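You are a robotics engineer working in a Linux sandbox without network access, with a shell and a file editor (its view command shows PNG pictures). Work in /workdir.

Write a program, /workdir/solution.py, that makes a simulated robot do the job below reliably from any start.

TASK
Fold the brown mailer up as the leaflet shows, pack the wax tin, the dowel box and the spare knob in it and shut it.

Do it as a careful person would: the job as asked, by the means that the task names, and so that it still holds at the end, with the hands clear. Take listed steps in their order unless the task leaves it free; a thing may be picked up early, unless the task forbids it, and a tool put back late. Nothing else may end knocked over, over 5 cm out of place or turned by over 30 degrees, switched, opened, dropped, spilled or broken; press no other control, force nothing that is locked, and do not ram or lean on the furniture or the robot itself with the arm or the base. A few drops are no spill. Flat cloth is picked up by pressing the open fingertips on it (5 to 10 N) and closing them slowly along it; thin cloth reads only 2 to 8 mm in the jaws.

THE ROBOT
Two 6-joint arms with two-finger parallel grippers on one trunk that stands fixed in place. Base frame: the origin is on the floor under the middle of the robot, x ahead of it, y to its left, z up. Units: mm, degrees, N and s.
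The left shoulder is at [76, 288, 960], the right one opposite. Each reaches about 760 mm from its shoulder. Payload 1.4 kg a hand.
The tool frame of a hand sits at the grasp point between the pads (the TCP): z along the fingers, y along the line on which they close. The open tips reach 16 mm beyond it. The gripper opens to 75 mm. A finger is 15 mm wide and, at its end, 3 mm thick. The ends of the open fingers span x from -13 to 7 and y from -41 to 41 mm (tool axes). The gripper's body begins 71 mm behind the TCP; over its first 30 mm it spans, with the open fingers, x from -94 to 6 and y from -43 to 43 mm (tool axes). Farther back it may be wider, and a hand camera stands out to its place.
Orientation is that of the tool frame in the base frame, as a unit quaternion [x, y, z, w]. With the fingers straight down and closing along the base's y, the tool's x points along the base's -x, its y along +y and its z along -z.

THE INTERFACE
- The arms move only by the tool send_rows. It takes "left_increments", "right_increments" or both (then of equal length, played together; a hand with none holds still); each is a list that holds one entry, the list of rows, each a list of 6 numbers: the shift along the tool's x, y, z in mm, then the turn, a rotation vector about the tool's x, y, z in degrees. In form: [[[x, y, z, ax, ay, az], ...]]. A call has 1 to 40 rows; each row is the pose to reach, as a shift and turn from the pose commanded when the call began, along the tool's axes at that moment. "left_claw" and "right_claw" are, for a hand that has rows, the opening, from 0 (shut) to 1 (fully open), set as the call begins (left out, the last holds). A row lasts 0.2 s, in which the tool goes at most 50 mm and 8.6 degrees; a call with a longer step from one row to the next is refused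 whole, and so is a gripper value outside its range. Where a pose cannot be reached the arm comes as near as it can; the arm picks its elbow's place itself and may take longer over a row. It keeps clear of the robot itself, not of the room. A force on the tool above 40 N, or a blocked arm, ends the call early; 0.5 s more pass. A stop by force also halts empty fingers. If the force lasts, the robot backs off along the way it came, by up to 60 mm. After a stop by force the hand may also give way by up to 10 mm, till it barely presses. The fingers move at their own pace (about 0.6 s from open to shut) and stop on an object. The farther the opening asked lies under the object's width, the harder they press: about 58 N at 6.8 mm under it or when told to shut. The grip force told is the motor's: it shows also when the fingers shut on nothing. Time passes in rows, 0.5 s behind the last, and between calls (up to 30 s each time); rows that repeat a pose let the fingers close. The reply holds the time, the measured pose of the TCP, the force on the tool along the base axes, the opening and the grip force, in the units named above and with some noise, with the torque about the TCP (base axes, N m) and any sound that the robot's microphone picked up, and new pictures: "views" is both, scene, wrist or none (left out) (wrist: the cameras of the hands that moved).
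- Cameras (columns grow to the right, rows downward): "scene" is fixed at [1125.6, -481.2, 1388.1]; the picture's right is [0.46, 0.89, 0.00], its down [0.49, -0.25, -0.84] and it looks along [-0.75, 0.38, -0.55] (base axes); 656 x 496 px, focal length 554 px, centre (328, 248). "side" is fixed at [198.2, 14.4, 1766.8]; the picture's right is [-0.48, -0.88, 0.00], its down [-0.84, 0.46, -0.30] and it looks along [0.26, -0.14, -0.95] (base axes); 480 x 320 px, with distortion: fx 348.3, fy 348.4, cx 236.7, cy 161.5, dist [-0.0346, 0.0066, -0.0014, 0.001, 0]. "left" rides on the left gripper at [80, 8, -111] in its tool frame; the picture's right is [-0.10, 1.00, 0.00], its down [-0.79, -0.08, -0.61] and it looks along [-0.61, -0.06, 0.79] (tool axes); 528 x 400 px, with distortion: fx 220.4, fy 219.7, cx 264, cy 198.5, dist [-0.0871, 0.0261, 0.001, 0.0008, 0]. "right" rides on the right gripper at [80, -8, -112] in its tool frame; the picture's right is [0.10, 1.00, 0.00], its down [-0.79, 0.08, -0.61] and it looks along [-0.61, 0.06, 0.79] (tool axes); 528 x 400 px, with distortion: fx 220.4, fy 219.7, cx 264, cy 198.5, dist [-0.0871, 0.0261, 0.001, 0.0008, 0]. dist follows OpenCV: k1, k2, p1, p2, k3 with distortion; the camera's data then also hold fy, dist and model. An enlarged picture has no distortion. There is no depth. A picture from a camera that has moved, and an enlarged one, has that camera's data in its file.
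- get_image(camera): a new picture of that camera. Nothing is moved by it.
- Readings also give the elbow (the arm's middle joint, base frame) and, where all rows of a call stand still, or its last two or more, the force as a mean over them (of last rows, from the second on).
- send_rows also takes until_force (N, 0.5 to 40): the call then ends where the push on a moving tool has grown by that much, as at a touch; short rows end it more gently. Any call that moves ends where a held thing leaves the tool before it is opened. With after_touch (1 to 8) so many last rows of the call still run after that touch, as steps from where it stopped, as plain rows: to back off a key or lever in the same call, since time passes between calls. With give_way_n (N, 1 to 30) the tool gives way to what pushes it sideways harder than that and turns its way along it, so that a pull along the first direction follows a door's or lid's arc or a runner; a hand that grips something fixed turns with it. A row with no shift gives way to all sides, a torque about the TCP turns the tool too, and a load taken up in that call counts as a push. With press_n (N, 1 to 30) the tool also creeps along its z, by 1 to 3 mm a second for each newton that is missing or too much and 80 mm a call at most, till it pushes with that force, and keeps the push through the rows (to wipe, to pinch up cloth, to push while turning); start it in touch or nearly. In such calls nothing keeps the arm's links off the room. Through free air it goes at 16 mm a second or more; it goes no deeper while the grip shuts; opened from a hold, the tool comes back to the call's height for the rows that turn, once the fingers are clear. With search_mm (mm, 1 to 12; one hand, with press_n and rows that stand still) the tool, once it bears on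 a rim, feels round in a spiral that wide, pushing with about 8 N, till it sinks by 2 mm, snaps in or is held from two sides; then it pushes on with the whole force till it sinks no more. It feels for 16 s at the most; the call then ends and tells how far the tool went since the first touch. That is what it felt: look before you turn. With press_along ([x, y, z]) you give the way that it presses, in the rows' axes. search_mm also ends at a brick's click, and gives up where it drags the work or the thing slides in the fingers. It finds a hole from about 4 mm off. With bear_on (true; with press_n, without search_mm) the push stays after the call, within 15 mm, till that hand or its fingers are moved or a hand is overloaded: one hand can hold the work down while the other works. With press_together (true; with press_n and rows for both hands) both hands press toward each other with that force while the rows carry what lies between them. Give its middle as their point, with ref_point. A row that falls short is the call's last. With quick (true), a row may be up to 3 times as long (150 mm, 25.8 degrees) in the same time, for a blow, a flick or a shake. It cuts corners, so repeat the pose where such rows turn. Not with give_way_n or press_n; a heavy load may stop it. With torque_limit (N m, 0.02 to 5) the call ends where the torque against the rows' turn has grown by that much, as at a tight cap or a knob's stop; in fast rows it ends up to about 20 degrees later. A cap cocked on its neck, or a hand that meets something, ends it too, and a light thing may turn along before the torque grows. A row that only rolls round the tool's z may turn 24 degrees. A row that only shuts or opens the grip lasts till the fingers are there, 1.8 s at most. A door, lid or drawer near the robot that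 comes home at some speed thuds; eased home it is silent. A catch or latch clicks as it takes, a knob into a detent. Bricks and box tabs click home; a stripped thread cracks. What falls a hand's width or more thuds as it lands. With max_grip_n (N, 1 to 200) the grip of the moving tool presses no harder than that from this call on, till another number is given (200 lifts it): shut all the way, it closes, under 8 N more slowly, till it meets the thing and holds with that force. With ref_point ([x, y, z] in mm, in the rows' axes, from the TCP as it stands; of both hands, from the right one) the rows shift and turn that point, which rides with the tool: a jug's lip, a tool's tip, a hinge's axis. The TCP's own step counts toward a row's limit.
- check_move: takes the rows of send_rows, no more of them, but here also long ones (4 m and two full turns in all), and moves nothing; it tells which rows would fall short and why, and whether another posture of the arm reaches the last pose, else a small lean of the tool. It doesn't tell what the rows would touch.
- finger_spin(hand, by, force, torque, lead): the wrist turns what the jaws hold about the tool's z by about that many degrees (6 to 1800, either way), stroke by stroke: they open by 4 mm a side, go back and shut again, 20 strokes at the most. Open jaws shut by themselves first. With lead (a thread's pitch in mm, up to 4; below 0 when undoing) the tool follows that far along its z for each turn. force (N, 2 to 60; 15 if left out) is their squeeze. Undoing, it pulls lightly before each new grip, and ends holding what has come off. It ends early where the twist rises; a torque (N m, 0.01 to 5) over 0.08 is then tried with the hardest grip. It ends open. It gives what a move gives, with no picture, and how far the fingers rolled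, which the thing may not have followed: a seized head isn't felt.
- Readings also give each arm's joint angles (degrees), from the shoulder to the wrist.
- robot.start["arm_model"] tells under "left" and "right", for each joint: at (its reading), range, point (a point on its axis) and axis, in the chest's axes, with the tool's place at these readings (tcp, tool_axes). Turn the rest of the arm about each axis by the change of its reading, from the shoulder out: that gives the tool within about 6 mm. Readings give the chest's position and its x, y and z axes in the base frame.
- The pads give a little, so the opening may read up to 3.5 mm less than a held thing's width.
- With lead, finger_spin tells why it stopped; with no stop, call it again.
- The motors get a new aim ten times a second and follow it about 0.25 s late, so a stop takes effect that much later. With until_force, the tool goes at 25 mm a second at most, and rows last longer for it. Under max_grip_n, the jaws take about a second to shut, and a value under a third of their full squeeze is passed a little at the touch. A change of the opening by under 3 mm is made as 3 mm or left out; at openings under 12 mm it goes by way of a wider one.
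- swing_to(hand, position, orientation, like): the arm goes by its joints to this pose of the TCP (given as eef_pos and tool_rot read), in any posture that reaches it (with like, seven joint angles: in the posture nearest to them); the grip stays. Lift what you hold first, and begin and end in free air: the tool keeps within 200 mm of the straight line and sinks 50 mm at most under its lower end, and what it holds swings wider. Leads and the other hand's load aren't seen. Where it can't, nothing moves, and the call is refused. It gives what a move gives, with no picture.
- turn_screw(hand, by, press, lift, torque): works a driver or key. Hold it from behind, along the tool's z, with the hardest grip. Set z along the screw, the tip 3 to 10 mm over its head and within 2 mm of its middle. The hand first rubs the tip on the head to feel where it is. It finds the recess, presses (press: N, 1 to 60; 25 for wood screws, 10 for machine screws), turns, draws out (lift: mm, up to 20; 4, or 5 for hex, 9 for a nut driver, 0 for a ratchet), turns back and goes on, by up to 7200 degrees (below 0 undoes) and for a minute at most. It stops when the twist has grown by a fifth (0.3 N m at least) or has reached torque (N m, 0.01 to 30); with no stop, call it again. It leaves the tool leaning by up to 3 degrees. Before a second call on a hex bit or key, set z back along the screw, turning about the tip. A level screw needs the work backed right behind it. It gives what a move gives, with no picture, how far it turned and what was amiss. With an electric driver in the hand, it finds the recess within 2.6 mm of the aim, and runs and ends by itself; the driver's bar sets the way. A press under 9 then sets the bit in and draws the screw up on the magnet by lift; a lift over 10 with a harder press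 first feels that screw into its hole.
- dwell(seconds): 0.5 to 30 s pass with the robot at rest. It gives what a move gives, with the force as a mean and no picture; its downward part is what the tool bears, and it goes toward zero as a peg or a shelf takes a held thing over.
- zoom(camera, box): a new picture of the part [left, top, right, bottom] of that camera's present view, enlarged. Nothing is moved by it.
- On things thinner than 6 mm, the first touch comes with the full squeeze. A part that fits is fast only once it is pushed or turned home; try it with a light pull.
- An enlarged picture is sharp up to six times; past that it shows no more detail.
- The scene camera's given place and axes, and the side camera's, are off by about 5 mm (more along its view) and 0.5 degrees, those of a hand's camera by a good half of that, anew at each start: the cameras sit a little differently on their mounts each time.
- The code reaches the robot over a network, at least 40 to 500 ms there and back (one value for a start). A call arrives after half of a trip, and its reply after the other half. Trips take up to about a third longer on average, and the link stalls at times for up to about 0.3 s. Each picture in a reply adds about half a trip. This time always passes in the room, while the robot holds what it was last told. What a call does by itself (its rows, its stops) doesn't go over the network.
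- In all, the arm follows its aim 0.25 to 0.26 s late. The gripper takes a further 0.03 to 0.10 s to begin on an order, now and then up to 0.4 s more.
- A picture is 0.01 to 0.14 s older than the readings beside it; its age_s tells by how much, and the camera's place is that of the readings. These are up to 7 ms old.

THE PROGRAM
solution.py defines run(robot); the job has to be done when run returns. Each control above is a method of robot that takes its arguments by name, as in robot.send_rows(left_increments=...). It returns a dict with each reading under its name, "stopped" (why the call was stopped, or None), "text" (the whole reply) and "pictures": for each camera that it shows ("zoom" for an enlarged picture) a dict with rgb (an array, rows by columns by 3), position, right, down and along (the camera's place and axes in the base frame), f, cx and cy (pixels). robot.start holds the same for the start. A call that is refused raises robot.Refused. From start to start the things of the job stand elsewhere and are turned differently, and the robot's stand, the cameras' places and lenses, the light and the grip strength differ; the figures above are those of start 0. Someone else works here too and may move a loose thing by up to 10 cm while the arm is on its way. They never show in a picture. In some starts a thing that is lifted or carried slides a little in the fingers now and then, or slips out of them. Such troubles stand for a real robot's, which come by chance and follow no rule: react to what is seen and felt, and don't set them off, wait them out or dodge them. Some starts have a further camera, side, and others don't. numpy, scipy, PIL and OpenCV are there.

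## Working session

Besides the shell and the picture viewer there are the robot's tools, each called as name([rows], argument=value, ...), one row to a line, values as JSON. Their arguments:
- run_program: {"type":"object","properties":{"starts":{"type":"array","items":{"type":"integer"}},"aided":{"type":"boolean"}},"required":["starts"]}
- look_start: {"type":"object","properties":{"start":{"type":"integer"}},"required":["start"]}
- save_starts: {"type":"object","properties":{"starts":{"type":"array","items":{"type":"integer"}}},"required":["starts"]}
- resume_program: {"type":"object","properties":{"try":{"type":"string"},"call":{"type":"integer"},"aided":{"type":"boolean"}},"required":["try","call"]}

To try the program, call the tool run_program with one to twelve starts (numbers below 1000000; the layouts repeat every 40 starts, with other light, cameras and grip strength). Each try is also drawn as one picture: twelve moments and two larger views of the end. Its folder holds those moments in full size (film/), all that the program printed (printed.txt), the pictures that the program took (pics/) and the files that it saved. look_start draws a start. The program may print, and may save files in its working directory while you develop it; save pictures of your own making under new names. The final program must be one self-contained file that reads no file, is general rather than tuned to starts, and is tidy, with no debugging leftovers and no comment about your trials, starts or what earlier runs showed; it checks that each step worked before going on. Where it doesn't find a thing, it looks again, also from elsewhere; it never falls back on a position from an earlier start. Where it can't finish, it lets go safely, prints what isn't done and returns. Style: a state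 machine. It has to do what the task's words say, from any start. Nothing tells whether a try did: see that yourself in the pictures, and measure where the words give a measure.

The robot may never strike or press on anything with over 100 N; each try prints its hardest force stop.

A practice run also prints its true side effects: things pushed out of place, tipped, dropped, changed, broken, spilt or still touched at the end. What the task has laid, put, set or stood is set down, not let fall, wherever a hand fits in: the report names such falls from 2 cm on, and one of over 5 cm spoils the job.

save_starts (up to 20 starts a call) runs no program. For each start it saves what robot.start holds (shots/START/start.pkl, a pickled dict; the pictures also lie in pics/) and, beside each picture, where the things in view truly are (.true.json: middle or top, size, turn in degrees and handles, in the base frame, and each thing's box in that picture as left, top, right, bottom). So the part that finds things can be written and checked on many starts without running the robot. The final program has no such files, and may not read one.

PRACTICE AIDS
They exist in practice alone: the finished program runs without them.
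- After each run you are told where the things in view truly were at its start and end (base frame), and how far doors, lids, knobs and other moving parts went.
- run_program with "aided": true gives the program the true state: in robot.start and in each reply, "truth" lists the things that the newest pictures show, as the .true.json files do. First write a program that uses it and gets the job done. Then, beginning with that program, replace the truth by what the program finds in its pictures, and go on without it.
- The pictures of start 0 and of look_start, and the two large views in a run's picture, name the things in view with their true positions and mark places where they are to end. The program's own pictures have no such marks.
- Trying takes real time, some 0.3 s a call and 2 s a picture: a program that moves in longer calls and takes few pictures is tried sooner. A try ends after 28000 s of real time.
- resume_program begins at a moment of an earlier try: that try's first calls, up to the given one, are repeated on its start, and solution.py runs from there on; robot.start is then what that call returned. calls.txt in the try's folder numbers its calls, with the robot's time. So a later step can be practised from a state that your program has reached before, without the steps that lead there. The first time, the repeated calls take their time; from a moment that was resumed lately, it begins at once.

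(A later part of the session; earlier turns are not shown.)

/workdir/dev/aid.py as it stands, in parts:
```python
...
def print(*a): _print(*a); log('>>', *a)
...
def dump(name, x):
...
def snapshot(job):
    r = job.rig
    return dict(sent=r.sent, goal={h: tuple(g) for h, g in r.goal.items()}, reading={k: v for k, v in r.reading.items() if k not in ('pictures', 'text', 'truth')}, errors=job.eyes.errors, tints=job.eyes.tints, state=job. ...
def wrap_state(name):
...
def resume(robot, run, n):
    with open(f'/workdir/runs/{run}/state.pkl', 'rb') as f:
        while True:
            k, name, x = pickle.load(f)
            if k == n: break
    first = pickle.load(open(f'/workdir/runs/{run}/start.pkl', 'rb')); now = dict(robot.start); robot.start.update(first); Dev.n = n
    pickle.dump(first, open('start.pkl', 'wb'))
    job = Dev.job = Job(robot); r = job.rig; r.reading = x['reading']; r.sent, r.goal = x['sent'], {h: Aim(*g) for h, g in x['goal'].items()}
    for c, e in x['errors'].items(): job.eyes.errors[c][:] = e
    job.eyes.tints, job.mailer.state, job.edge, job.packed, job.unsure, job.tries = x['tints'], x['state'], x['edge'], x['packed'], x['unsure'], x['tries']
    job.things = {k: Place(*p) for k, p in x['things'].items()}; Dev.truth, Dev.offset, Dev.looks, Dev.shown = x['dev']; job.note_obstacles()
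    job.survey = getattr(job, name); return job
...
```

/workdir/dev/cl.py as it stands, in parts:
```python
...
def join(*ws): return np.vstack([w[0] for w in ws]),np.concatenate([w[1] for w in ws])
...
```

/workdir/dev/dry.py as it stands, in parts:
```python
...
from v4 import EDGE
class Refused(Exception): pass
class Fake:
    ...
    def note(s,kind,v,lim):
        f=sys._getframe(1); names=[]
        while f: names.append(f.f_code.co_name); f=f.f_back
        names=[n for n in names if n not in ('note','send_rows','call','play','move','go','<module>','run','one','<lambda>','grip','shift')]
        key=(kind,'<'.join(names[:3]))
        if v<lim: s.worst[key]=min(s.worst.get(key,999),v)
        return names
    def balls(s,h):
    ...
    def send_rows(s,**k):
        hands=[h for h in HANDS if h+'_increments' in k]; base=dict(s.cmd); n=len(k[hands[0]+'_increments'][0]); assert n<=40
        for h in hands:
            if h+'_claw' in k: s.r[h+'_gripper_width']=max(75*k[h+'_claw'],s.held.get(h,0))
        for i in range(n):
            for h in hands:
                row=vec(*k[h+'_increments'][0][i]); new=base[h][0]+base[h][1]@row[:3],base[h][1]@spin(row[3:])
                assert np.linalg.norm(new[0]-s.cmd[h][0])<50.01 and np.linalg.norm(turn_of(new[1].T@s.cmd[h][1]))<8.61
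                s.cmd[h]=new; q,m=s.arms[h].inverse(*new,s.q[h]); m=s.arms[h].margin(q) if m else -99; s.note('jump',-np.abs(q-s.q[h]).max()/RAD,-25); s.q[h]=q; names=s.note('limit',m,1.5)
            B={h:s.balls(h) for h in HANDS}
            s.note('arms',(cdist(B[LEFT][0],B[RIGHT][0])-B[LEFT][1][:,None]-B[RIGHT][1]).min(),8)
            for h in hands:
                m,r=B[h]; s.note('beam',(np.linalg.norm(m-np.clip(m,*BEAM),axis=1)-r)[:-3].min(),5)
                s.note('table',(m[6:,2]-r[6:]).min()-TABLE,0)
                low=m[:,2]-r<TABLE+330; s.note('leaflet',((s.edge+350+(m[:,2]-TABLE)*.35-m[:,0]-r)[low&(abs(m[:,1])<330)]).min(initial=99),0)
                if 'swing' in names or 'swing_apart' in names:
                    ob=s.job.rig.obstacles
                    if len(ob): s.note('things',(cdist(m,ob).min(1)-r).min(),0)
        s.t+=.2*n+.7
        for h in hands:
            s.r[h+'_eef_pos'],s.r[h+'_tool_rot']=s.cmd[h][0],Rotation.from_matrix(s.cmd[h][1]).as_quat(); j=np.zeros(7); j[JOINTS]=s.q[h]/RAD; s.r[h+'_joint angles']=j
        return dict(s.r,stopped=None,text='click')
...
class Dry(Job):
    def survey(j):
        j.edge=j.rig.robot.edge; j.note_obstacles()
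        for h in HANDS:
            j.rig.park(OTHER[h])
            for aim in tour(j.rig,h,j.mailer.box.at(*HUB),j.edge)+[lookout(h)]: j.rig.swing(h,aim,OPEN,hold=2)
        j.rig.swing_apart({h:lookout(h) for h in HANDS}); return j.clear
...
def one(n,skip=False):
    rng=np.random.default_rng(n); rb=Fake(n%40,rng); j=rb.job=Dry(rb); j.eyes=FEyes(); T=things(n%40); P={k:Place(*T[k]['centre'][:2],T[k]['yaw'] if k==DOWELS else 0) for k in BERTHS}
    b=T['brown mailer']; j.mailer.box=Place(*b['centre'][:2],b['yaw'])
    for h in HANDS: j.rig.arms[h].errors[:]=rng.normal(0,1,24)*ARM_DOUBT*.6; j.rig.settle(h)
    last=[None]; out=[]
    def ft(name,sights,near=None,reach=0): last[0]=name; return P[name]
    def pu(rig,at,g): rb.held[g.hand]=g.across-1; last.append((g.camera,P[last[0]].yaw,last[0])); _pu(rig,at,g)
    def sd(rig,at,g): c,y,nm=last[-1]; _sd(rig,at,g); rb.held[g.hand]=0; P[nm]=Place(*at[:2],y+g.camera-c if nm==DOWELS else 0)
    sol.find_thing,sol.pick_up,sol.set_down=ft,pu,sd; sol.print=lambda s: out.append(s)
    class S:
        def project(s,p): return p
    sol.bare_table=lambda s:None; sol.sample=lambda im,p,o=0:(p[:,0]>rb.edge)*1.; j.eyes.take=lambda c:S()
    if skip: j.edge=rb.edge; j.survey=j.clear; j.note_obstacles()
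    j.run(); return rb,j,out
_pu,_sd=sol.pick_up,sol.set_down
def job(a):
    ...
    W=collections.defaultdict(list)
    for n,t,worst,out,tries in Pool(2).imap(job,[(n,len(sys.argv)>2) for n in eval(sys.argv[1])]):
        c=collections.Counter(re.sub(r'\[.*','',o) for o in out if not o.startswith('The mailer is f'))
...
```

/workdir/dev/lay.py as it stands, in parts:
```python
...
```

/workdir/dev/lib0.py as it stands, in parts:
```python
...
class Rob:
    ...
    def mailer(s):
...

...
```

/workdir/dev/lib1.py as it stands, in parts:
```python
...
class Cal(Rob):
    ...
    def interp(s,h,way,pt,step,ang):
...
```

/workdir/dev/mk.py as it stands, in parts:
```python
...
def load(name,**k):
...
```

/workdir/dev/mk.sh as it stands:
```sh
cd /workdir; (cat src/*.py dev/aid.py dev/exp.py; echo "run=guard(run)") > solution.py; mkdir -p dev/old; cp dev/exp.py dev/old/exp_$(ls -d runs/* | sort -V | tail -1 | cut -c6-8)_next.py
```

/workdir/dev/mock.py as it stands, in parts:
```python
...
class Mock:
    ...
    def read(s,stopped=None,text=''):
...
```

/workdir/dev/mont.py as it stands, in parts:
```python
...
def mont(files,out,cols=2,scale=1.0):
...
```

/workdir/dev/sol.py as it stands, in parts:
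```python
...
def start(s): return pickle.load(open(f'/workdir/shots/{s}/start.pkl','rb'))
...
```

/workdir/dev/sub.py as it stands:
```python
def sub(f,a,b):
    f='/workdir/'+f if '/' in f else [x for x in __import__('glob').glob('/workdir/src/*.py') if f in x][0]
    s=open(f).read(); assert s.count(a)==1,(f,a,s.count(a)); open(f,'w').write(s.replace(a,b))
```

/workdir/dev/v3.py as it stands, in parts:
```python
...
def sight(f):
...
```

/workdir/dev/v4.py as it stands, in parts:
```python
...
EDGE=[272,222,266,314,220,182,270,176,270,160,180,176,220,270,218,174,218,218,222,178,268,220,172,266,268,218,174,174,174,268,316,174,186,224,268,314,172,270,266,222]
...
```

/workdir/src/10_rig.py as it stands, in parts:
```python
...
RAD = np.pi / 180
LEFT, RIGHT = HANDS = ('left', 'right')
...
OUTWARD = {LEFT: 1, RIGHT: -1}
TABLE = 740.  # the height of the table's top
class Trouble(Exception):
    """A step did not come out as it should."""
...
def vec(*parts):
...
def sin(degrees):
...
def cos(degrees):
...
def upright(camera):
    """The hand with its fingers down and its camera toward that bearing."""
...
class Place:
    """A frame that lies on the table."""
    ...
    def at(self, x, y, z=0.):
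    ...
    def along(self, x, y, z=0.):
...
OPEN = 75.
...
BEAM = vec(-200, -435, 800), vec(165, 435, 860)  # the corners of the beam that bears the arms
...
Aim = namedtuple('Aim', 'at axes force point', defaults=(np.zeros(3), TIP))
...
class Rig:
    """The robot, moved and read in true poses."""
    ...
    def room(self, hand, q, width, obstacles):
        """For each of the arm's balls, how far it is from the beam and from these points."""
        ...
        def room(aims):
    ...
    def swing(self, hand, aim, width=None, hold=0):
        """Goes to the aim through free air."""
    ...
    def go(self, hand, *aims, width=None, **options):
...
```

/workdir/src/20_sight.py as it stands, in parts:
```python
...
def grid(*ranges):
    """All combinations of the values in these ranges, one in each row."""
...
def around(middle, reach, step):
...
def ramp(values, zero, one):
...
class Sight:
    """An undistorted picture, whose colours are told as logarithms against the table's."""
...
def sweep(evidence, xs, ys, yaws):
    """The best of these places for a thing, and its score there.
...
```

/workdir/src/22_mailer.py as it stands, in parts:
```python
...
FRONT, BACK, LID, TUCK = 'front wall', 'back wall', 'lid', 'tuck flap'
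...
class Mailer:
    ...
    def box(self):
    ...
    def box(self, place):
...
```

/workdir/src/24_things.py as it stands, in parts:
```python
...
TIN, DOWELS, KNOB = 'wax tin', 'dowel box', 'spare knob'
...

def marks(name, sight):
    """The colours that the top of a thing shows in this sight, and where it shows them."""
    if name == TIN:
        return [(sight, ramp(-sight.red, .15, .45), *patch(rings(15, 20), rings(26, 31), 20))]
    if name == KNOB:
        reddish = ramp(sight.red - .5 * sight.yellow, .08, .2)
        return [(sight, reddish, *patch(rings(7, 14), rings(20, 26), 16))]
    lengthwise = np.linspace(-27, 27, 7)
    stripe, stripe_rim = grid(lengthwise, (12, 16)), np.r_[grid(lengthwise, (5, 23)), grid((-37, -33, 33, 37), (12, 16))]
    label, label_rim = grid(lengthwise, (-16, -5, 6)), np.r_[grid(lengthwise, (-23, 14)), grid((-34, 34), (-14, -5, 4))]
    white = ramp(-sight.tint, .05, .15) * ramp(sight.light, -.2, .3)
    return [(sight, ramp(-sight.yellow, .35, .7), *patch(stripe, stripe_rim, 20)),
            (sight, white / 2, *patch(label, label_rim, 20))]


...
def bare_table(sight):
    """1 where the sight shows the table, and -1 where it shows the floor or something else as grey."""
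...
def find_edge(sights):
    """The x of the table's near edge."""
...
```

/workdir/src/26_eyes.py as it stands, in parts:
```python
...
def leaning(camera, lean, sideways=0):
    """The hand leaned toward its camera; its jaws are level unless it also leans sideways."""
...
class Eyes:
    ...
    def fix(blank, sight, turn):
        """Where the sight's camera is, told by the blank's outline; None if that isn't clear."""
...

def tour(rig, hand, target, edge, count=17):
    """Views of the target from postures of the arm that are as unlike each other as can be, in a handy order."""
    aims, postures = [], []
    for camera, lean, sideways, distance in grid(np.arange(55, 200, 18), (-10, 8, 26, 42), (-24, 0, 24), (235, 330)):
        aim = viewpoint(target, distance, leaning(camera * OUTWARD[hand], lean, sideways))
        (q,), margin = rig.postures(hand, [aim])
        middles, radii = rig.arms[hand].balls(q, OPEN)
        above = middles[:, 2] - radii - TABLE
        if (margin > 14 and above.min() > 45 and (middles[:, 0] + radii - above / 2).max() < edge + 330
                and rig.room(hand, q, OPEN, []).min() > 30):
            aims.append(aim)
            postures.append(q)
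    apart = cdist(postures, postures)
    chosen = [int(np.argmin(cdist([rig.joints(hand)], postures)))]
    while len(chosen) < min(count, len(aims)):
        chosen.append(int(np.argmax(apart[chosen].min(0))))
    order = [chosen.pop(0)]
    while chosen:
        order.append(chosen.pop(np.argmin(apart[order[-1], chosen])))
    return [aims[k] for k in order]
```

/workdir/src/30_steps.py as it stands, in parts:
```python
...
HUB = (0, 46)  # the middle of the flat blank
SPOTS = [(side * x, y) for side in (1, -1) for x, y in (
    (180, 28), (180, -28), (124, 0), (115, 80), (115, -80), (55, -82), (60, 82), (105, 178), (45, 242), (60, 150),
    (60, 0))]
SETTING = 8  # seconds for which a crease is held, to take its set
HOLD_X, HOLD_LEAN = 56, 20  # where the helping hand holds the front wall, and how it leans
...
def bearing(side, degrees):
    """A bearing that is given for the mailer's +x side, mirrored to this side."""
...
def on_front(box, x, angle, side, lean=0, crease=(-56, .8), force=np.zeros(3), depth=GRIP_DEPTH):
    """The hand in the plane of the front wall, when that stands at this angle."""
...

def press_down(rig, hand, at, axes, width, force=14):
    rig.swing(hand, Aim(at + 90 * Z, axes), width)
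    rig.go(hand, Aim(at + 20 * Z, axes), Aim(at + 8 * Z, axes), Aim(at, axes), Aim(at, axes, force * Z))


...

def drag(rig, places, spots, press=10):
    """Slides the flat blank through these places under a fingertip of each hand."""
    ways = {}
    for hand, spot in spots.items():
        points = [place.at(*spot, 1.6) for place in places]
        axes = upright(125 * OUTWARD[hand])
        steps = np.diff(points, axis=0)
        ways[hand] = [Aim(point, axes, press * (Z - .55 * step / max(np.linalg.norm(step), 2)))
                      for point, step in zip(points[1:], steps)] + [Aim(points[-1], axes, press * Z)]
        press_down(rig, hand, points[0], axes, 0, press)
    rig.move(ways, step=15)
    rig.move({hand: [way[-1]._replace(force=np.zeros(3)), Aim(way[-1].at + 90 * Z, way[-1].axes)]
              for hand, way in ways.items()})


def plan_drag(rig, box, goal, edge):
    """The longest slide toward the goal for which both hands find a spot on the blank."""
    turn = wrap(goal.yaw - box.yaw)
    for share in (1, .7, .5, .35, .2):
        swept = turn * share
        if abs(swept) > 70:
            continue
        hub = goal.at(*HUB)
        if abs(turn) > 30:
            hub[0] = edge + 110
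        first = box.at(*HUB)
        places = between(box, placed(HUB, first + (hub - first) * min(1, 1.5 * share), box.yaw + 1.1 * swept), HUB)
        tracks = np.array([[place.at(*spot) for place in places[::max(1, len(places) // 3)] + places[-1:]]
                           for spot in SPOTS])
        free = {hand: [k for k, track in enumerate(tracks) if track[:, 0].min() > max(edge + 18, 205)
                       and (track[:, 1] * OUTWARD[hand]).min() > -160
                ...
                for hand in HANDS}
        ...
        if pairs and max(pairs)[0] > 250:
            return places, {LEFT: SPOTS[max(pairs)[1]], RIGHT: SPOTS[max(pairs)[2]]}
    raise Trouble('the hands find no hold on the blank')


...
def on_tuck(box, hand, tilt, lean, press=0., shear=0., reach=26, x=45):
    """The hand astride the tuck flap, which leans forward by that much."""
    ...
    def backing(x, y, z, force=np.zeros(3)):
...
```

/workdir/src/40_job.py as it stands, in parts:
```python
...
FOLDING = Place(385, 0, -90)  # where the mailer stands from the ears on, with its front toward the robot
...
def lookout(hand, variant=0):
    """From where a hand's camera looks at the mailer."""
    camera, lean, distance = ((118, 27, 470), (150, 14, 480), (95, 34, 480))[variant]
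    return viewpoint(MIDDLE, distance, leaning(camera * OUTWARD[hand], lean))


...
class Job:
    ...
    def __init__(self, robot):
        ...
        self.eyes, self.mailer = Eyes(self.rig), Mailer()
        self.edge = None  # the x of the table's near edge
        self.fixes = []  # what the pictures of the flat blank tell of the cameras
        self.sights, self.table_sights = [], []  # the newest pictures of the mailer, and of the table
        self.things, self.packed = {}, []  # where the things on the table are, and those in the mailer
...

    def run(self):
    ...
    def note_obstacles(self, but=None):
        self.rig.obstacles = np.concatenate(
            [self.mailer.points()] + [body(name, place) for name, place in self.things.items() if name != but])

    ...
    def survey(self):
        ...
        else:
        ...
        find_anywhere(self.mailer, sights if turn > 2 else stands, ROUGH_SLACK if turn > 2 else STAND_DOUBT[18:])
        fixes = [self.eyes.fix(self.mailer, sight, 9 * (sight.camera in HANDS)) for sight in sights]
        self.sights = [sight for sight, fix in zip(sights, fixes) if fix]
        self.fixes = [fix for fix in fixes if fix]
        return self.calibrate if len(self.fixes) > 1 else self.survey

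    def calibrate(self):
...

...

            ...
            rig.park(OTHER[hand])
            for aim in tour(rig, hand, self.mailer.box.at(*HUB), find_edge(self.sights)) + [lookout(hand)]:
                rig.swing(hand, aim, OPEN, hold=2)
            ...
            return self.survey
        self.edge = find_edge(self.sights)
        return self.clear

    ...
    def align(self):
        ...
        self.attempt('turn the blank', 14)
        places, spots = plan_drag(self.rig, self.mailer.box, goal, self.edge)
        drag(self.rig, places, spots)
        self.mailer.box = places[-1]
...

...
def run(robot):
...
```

```bash
cd /workdir/dev; python - <<'E'
from sub import sub
sub('40_','((118, 27, 470), (150, 14, 480), (95, 34, 480))','((118, 28, 465), (152, 24, 440), (97, 34, 410))')
sub('30_','''def press_down(rig, hand, at, axes, width, force=14):
    rig.swing(hand, Aim(at + 90 * Z, axes), width)
''','''def press_down(rig, hand, at, axes, width, force=14, height=90):
    rig.swing(hand, Aim(at + height * Z, axes), width)
''')
sub('30_','''def drag(rig, places, spots, press=10):
    """Slides the flat blank through these places under a fingertip of each hand."""
    ways = {}
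    for hand, spot in spots.items():
        points = [place.at(*spot, 1.6) for place in places]
        axes = upright(125 * OUTWARD[hand])
''','''def drag(rig, places, touches, press=10):
    """Slides the flat blank through these places under a fingertip of each hand."""
    ways = {}
    for hand, (spot, axes) in touches.items():
        points = [place.at(*spot, 1.6) for place in places]
''')
sub('30_','''        press_down(rig, hand, points[0], axes, 0, press)
''','''        press_down(rig, hand, points[0], axes, 0, press, HOVER)
''')
sub('30_','Aim(way[-1].at + 90 * Z, way[-1].axes)]','Aim(way[-1].at + HOVER * Z, way[-1].axes)]')
sub('30_','''SETTING = 8''','''HOVER = 45  # the height from which fingertips come down on the flat blank
SETTING = 8''')
s=open('/workdir/src/30_steps.py').read()
a=s.index("        tracks = np.array([[place.at(*spot)"); b=s.index("    raise Trouble('the hands find no hold")
s=s[:a]+'''        some = places[::max(1, len(places) // 3)] + places[-1:]
        left, right = ([touch for spot in SPOTS if (touch := touch_at(rig, hand, spot, some, edge))] for hand in HANDS)
        pairs = [(np.linalg.norm(np.subtract(a.spot, b.spot)), a, b) for a in left for b in right
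                 if all((cdist(*middles) - a.radii - b.radii[:, None]).min() > 25
                        for middles in zip(b.middles, a.middles))]
        apart, a, b = max(pairs, key=lambda pair: pair[0], default=(0, None, None))
        if apart > 250:
            return places, {LEFT: a[:2], RIGHT: b[:2]}
'''+s[b:]
s=s.replace('''def plan_drag(rig''','''# A fingertip on a spot of the blank, and the balls that hold its arm at some places of a slide.
Touch = namedtuple('Touch', 'spot axes middles radii')


def touch_at(rig, hand, spot, places, edge):
    """A way for the hand to stay on that spot of the blank through these places, or None."""
    track = np.array([place.at(*spot) for place in places])
    if track[:, 0].min() < max(edge + 18, 205) or (track[:, 1] * OUTWARD[hand]).min() < -160:
        return None
    for camera, lean in ((125, 0), (125, 15), (100, 10), (150, 22)):
        axes = leaning(camera * OUTWARD[hand], lean)
        postures, margin = rig.postures(hand, [Aim(at, axes) for at in (*track, *(track[[0, -1]] + HOVER * Z))])
        if margin > 9 and min(rig.room(hand, q, 0, rig.obstacles[rig.obstacles[:, 2] > TABLE + 15]).min()
                              for q in postures) > 12:
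            middles, radii = zip(*[rig.arms[hand].balls(q, 0) for q in postures])
            return Touch(spot, axes, middles, radii[0])
    return None


def plan_drag(rig''')
open('/workdir/src/30_steps.py','w').write(s)
sub('40_','''        places, spots = plan_drag(self.rig, self.mailer.box, goal, self.edge)
        drag(self.rig, places, spots)''','''        places, touches = plan_drag(self.rig, self.mailer.box, goal, self.edge)
        drag(self.rig, places, touches)''')
E
time python dry.py "range(40)" skip
```

```text
16 e218 t571 {'turn the blank': 2, 'lift the front wall': 2} {'In "shut": a hand cannot reach ': 1} ['In "shut": a hand cannot reach [460. 160. 962.].']
19 e178 t637 {'turn the blank': 4, 'lift the front wall': 2, 'shut the lid': 4, 'keep the arms from being stopped': 4} {'In "shut": a hand cannot reach ': 4} ['In "shut": a hand cannot reach [493. 158. 849.].']
beam crease_front<square_front<job 33 [(-24, 23), (-16, 34), (-15, 3)]
beam drag<align<job 9 [(-9, 32), (-2, 9), (-1, 14)]
beam swing<tuck_in<shut 7 [(-14, 39), (-13, 21), (-11, 19)]
beam tuck_in<shut<job 7 [(-15, 39), (-14, 21), (-11, 19)]
jump swing<fetch<set_aside 1 [(-33, 17)]
jump swing<press_down<drag 7 [(-29, 1), (-29, 6), (-29, 17)]
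jump swing<press_down<push_front_up 1 [(-26, 34)]
jump swing<set_aside<clear 1 [(-26, 16)]
jump swing_apart<look<align 1 [(-26, 3)]
leaflet carry<raise_back<job 1 [(-3, 9)]
leaflet drag<align<job 23 [(-67, 22), (-56, 9), (-52, 26)]
leaflet fetch<set_aside<clear 15 [(-126, 17), (-68, 6), (-60, 14)]
leaflet fold_back<raise_back<job 1 [(-5, 9)]
leaflet pick_up<pu<fetch 17 [(-134, 17), (-77, 6), (-68, 14)]
leaflet press_down<drag<align 21 [(-83, 22), (-71, 26), (-70, 15)]
leaflet press_down<pry_front<pry 13 [(-52, 9), (-30, 27), (-30, 36)]
leaflet press_down<push_front_up<raise_front 11 [(-37, 9), (-27, 15), (-17, 19)]
leaflet pry_front<pry<job 13 [(-52, 9), (-30, 27), (-30, 36)]
leaflet push_front_up<raise_front<job 9 [(-35, 9), (-27, 15), (-17, 19)]
leaflet raise_lid<square_back<job 17 [(-64, 9), (-60, 11), (-58, 22)]
leaflet roll_side<sides<job 1 [(-3, 19)]
leaflet swing<fetch<set_aside 12 [(-108, 17), (-52, 6), (-43, 14)]
leaflet swing<press_down<drag 12 [(-66, 22), (-56, 26), (-54, 15)]
leaflet swing<press_down<pry_front 1 [(-15, 9)]
leaflet swing<press_down<push_front_up 1 [(-5, 9)]
leaflet swing<raise_lid<square_back 16 [(-65, 9), (-60, 11), (-59, 22)]
leaflet swing<set_aside<clear 12 [(-95, 17), (-39, 6), (-36, 39)]
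leaflet swing<tuck_in<shut 12 [(-44, 31), (-38, 9), (-32, 28)]
leaflet swing_apart<look<shut 1 [(-3, 31)]
leaflet swing_apart<look<square_back 2 [(-5, 9), (-1, 22)]
leaflet take_front<raise_back<job 6 [(-19, 9), (-8, 15), (-7, 19)]
leaflet tuck_in<shut<job 12 [(-44, 31), (-39, 9), (-32, 28)]
limit crease_tuck<tuck<job 2 [(1, 7), (1, 37)]
limit swing<set_aside<clear 1 [(1, 16)]
limit swing<tuck_in<shut 1 [(1, 19)]
table push_front_up<raise_front<job 40 [(-21, 29), (-20, 16), (-19, 37)]
real	5m22.183s
user	10m27.780s
sys	0m0.239s
```

```bash
cd /workdir/dev; cat > t.py <<'E'
from sol import *
mont([f'/workdir/shots/{s}/pics/000_scene.png' for s in (9,17,22,26)],'/tmp/a.png',2,.9)
E
python t.py
```

```text
(no output)
```

View /tmp/a.png

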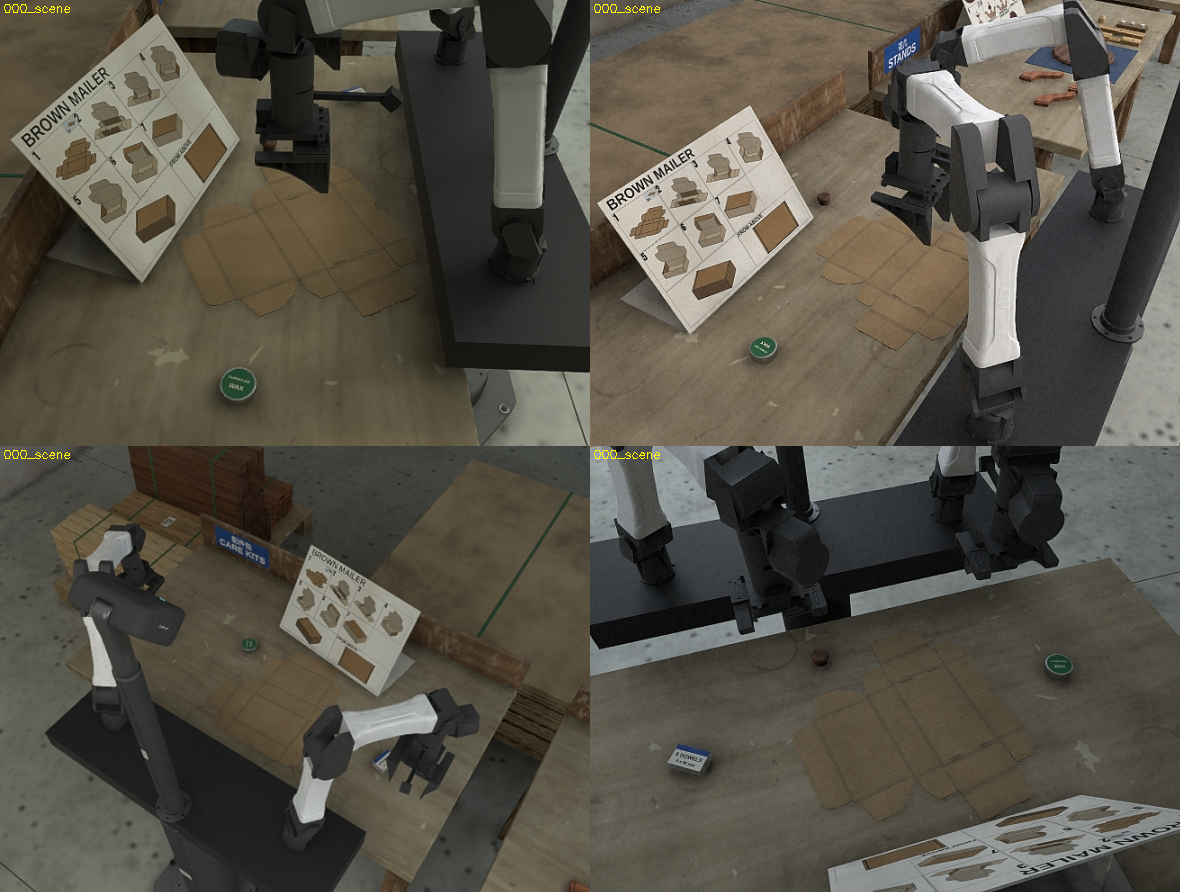

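```bash
cd /workdir/dev; cat > t.py <<'E'
from sol import *
from v4 import EDGE
from scipy.optimize import least_squares
def corners(p,W=None,H=None,lean=None):
    pl=Place(p[0],p[1],p[2]); W,H,lean=p[3:6]
    return np.array([pl.at(H*sin(lean),W/2,H*cos(lean)),pl.at(H*sin(lean),-W/2,H*cos(lean)),pl.at(0,-W/2,0),pl.at(0,W/2,0)])
for s,px in ((9,[(13,136),(160,14),(240,136),(140,283)]),(17,[(6,208),(160,106),(227,218),(100,333)]),(22,[(310,98),(421,154),(379,250),(278,182)])):
    S=Sight('scene',start(s)['pictures']['scene']); px=np.array(px)/.9
    r=least_squares(lambda p:(S.project(corners(p))-px).ravel(),[600,0,0,350,260,35]); print(s,EDGE[s],r.x,abs(r.fun).max())
E
python t.py
```

```text
9 160 [576.5  65.9 -16.8 416.6 295.7  29.1] 2.2920937757876914
17 218 [670.  127.4   1.9 429.1 297.8  32.6] 1.8220223145567331
22 172 [617.6 -22.8  -5.1 405.2 315.5  31. ] 2.7238777875541587
```

```bash
cd /workdir/dev; python - <<'E'
from sub import sub
sub('24_','''    white = ramp(-sight.tint, .05, .15) * ramp(sight.light, -.2, .3)
''','')
sub('24_','(sight, white / 2,','(sight, whiteness(sight) / 2,')
sub('24_','''def marks(''','''def whiteness(sight):
    return ramp(-sight.tint, .05, .15) * ramp(sight.light, -.2, .3)


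def marks(''')
open('/workdir/src/24_things.py','a').write('''

def on_leaflet(across, up):
    """Points on the leaflet, a white A3 card that leans back by 30 degrees."""
    return grid(across, up) @ vec((0, 1, 0), (sin(30), 0, cos(30)))


def find_leaflet(sights):
    """Points that cover the leaflet, which is told by its foot on the table; none if it isn't seen."""
    across = np.linspace(-195, 195, 11)
    face = on_leaflet(across, (6, 16, 40, 120))
    table = np.r_[grid((-22, -8), across, [0]), grid((0, 15), (-235, -222, 222, 235), [0])]
    points = np.r_[face, table]
    signs = np.r_[np.ones(len(face)), -np.ones(len(table))] / len(points)
    evidence = [(sight, whiteness(sight) - bare_table(sight).clip(0), points, signs) for sight in sights]
    place, _ = sweep(evidence, np.arange(450, 950, 12), np.arange(-300, 300, 30), range(-40, 41, 5))
    place, score = sweep(evidence, around(place.origin[0], 15, 3), around(place.origin[1], 40, 8), around(place.yaw, 6, 1.5))
    return place, score
''')
E
cat > t.py <<'E'
from sol import *
from v4 import EDGE
L={}
for s in range(40):
    st=start(s); S=[Sight(c,p) for c,p in st['pictures'].items()]
    p,sc=find_leaflet(S); L[s]=(*p.origin[:2],p.yaw); print('%d:e%d %d,%d,%d s%.1f'%(s,EDGE[s],*L[s],sc),end=' | ')
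pickle.dump(L,open('leaf.pkl','wb'))
E
python t.py
```

```text
0:e272 735,-90,-6 s1.0 | 1:e222 681,-8,-8 s2.2 | 2:e266 759,158,-3 s1.8 | 3:e314 777,-52,-6 s1.4 | 4:e220 666,-60,6 s1.6 | 5:e182 627,-226,-8 s1.7 | 6:e270 708,-128,-11 s1.8 | 7:e176 651,38,-5 s2.0 | 8:e270 750,44,-5 s2.0 | 9:e160 573,68,-16 s2.1 | 10:e180 657,-60,1 s1.2 | 11:e176 660,22,3 s1.9 | 12:e220 693,-36,-5 s1.6 | 13:e270 753,74,-7 s1.7 | 14:e218 684,-166,-8 s1.6 | 15:e174 627,-172,-1 s1.4 | 16:e218 684,-8,8 s1.9 | 17:e218 666,134,1 s2.1 | 18:e222 705,-82,-3 s1.3 | 19:e178 612,22,-5 s2.0 | 20:e268 735,-30,-1 s1.9 | 21:e220 675,-158,-5 s1.3 | 22:e172 615,-22,-8 s1.2 | 23:e266 720,-148,3 s1.4 | 24:e268 729,98,-8 s2.0 | 25:e218 678,-90,-1 s1.4 | 26:e174 675,98,-1 s1.8 | 27:e174 594,-52,2 s1.6 | 28:e174 621,-14,-6 s1.7 | 29:e268 765,90,-1 s1.5 | 30:e316 789,-68,10 s1.6 | 31:e174 621,0,-1 s1.8 | 32:e186 618,-30,0 s2.0 | 33:e224 696,-278,35 s1.7 | 34:e268 744,84,5 s1.5 | 35:e314 759,-120,1 s1.8 | 36:e172 603,-98,-13 s1.7 | 37:e270 729,0,-11 s1.4 | 38:e266 741,166,2 s1.3 | 39:e222 693,22,-3 s1.7 | 
```

```bash
cd /workdir/dev; python - <<'E'
from sub import sub
sub('24_','''    place, score = sweep(evidence, around(place.origin[0], 15, 3), around(place.origin[1], 40, 8), around(place.yaw, 6, 1.5))
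    return place, score
''','''    x, y, _ = place.origin
    place, score = sweep(evidence, around(x, 15, 3), around(y, 40, 8), around(place.yaw, 6, 1.5))
    cover = on_leaflet(np.linspace(-215, 215, 19), np.linspace(0, 300, 13))
    return place.origin + cover @ place.axes.T if score > .4 else np.zeros((0, 3))
''')
sub('24_','range(-40, 41, 5)','range(-25, 26, 5)')
sub('40_','''        self.edge = None  # the x of the table's near edge
''','''        self.edge = None  # the x of the table's near edge
        self.leaflet = np.zeros((0, 3))
''')
sub('40_','''            [self.mailer.points()] + [body''','''            [self.mailer.points(), self.leaflet] + [body''')
sub('40_','''        fixes = [self.eyes.fix(self.mailer, sight, 9 * (sight.camera in HANDS)) for sight in sights]
''','''        fixes = [self.eyes.fix(self.mailer, sight, 9 * (sight.camera in HANDS)) for sight in sights]
        self.leaflet = find_leaflet(sights)
''')
sub('40_','''        self.edge = find_edge(self.sights)
''','''        self.edge, self.leaflet = find_edge(self.sights), find_leaflet(self.sights[-12:])
''')
sub('40_','tour(rig, hand, self.mailer.box.at(*HUB), find_edge(self.sights))','tour(rig, hand, self.mailer.box.at(*HUB))')
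sub('26_','def tour(rig, hand, target, edge, count=17):','def tour(rig, hand, target, count=17):')
sub('26_','''        above = middles[:, 2] - radii - TABLE
        if (margin > 14 and above.min() > 45 and (middles[:, 0] + radii - above / 2).max() < edge + 330
                and rig.room(hand, q, OPEN, []).min() > 30):
''','''        if (margin > 14 and (middles[:, 2] - radii).min() > TABLE + 45
                and rig.room(hand, q, OPEN, rig.obstacles).min() > 40):
''')
sub('dev/dry.py','''                low=m[:,2]-r<TABLE+330; s.note('leaflet',((s.edge+350+(m[:,2]-TABLE)*.35-m[:,0]-r)[low&(abs(m[:,1])<330)]).min(initial=99),0)
''','''                s.note('leaflet',(cdist(m,s.job.leaflet).min(1)-r).min(),12)
''')
sub('dev/dry.py','j.mailer.box.at(*HUB),j.edge)','j.mailer.box.at(*HUB))')
sub('dev/dry.py','''    last=[None]''','''    lf=Place(*LEAF[n%40]); j.leaflet=lf.origin+on_leaflet(np.linspace(-215,215,19),np.linspace(0,300,13))@lf.axes.T
    last=[None]''')
sub('dev/dry.py','class Refused','LEAF=pickle.load(open("/workdir/dev/leaf.pkl","rb")); LEAF[33]=(696,-150,0)\nclass Refused')
sub('dev/dry.py',"s.note('table',(m[6:,2]-r[6:]).min()-TABLE,0)","s.note('table',(m[6:,2]-r[6:]).min()-TABLE,-25*('push_front_up' in names))")
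sub('dev/dry.py',"/RAD,-25)","/RAD,-35)")
sub('dev/aid.py',"edge=job.edge,","edge=job.edge, leaflet=job.leaflet,")
sub('dev/aid.py',"    job.things = {k: Place","    job.leaflet = x['leaflet']; job.things = {k: Place")
E
time python dry.py "range(40)" skip
```

```text
16 e218 t571 {'turn the blank': 2, 'lift the front wall': 2} {'In "shut": a hand cannot reach ': 1} ['In "shut": a hand cannot reach [460. 160. 962.].']
19 e178 t637 {'turn the blank': 4, 'lift the front wall': 2, 'shut the lid': 4, 'keep the arms from being stopped': 4} {'In "shut": a hand cannot reach ': 4} ['In "shut": a hand cannot reach [493. 158. 849.].']
beam crease_front<square_front<job 33 [(-24, 23), (-16, 34), (-15, 3)]
beam drag<align<job 9 [(-9, 32), (-2, 9), (-1, 14)]
beam swing<tuck_in<shut 7 [(-14, 39), (-13, 21), (-11, 19)]
beam tuck_in<shut<job 7 [(-15, 39), (-14, 21), (-11, 19)]
leaflet raise_lid<square_back<job 1 [(-17, 9)]
limit crease_tuck<tuck<job 2 [(1, 7), (1, 37)]
limit swing<set_aside<clear 1 [(1, 16)]
limit swing<tuck_in<shut 1 [(1, 19)]
real	5m40.601s
user	10m30.524s
sys	0m0.221s
```

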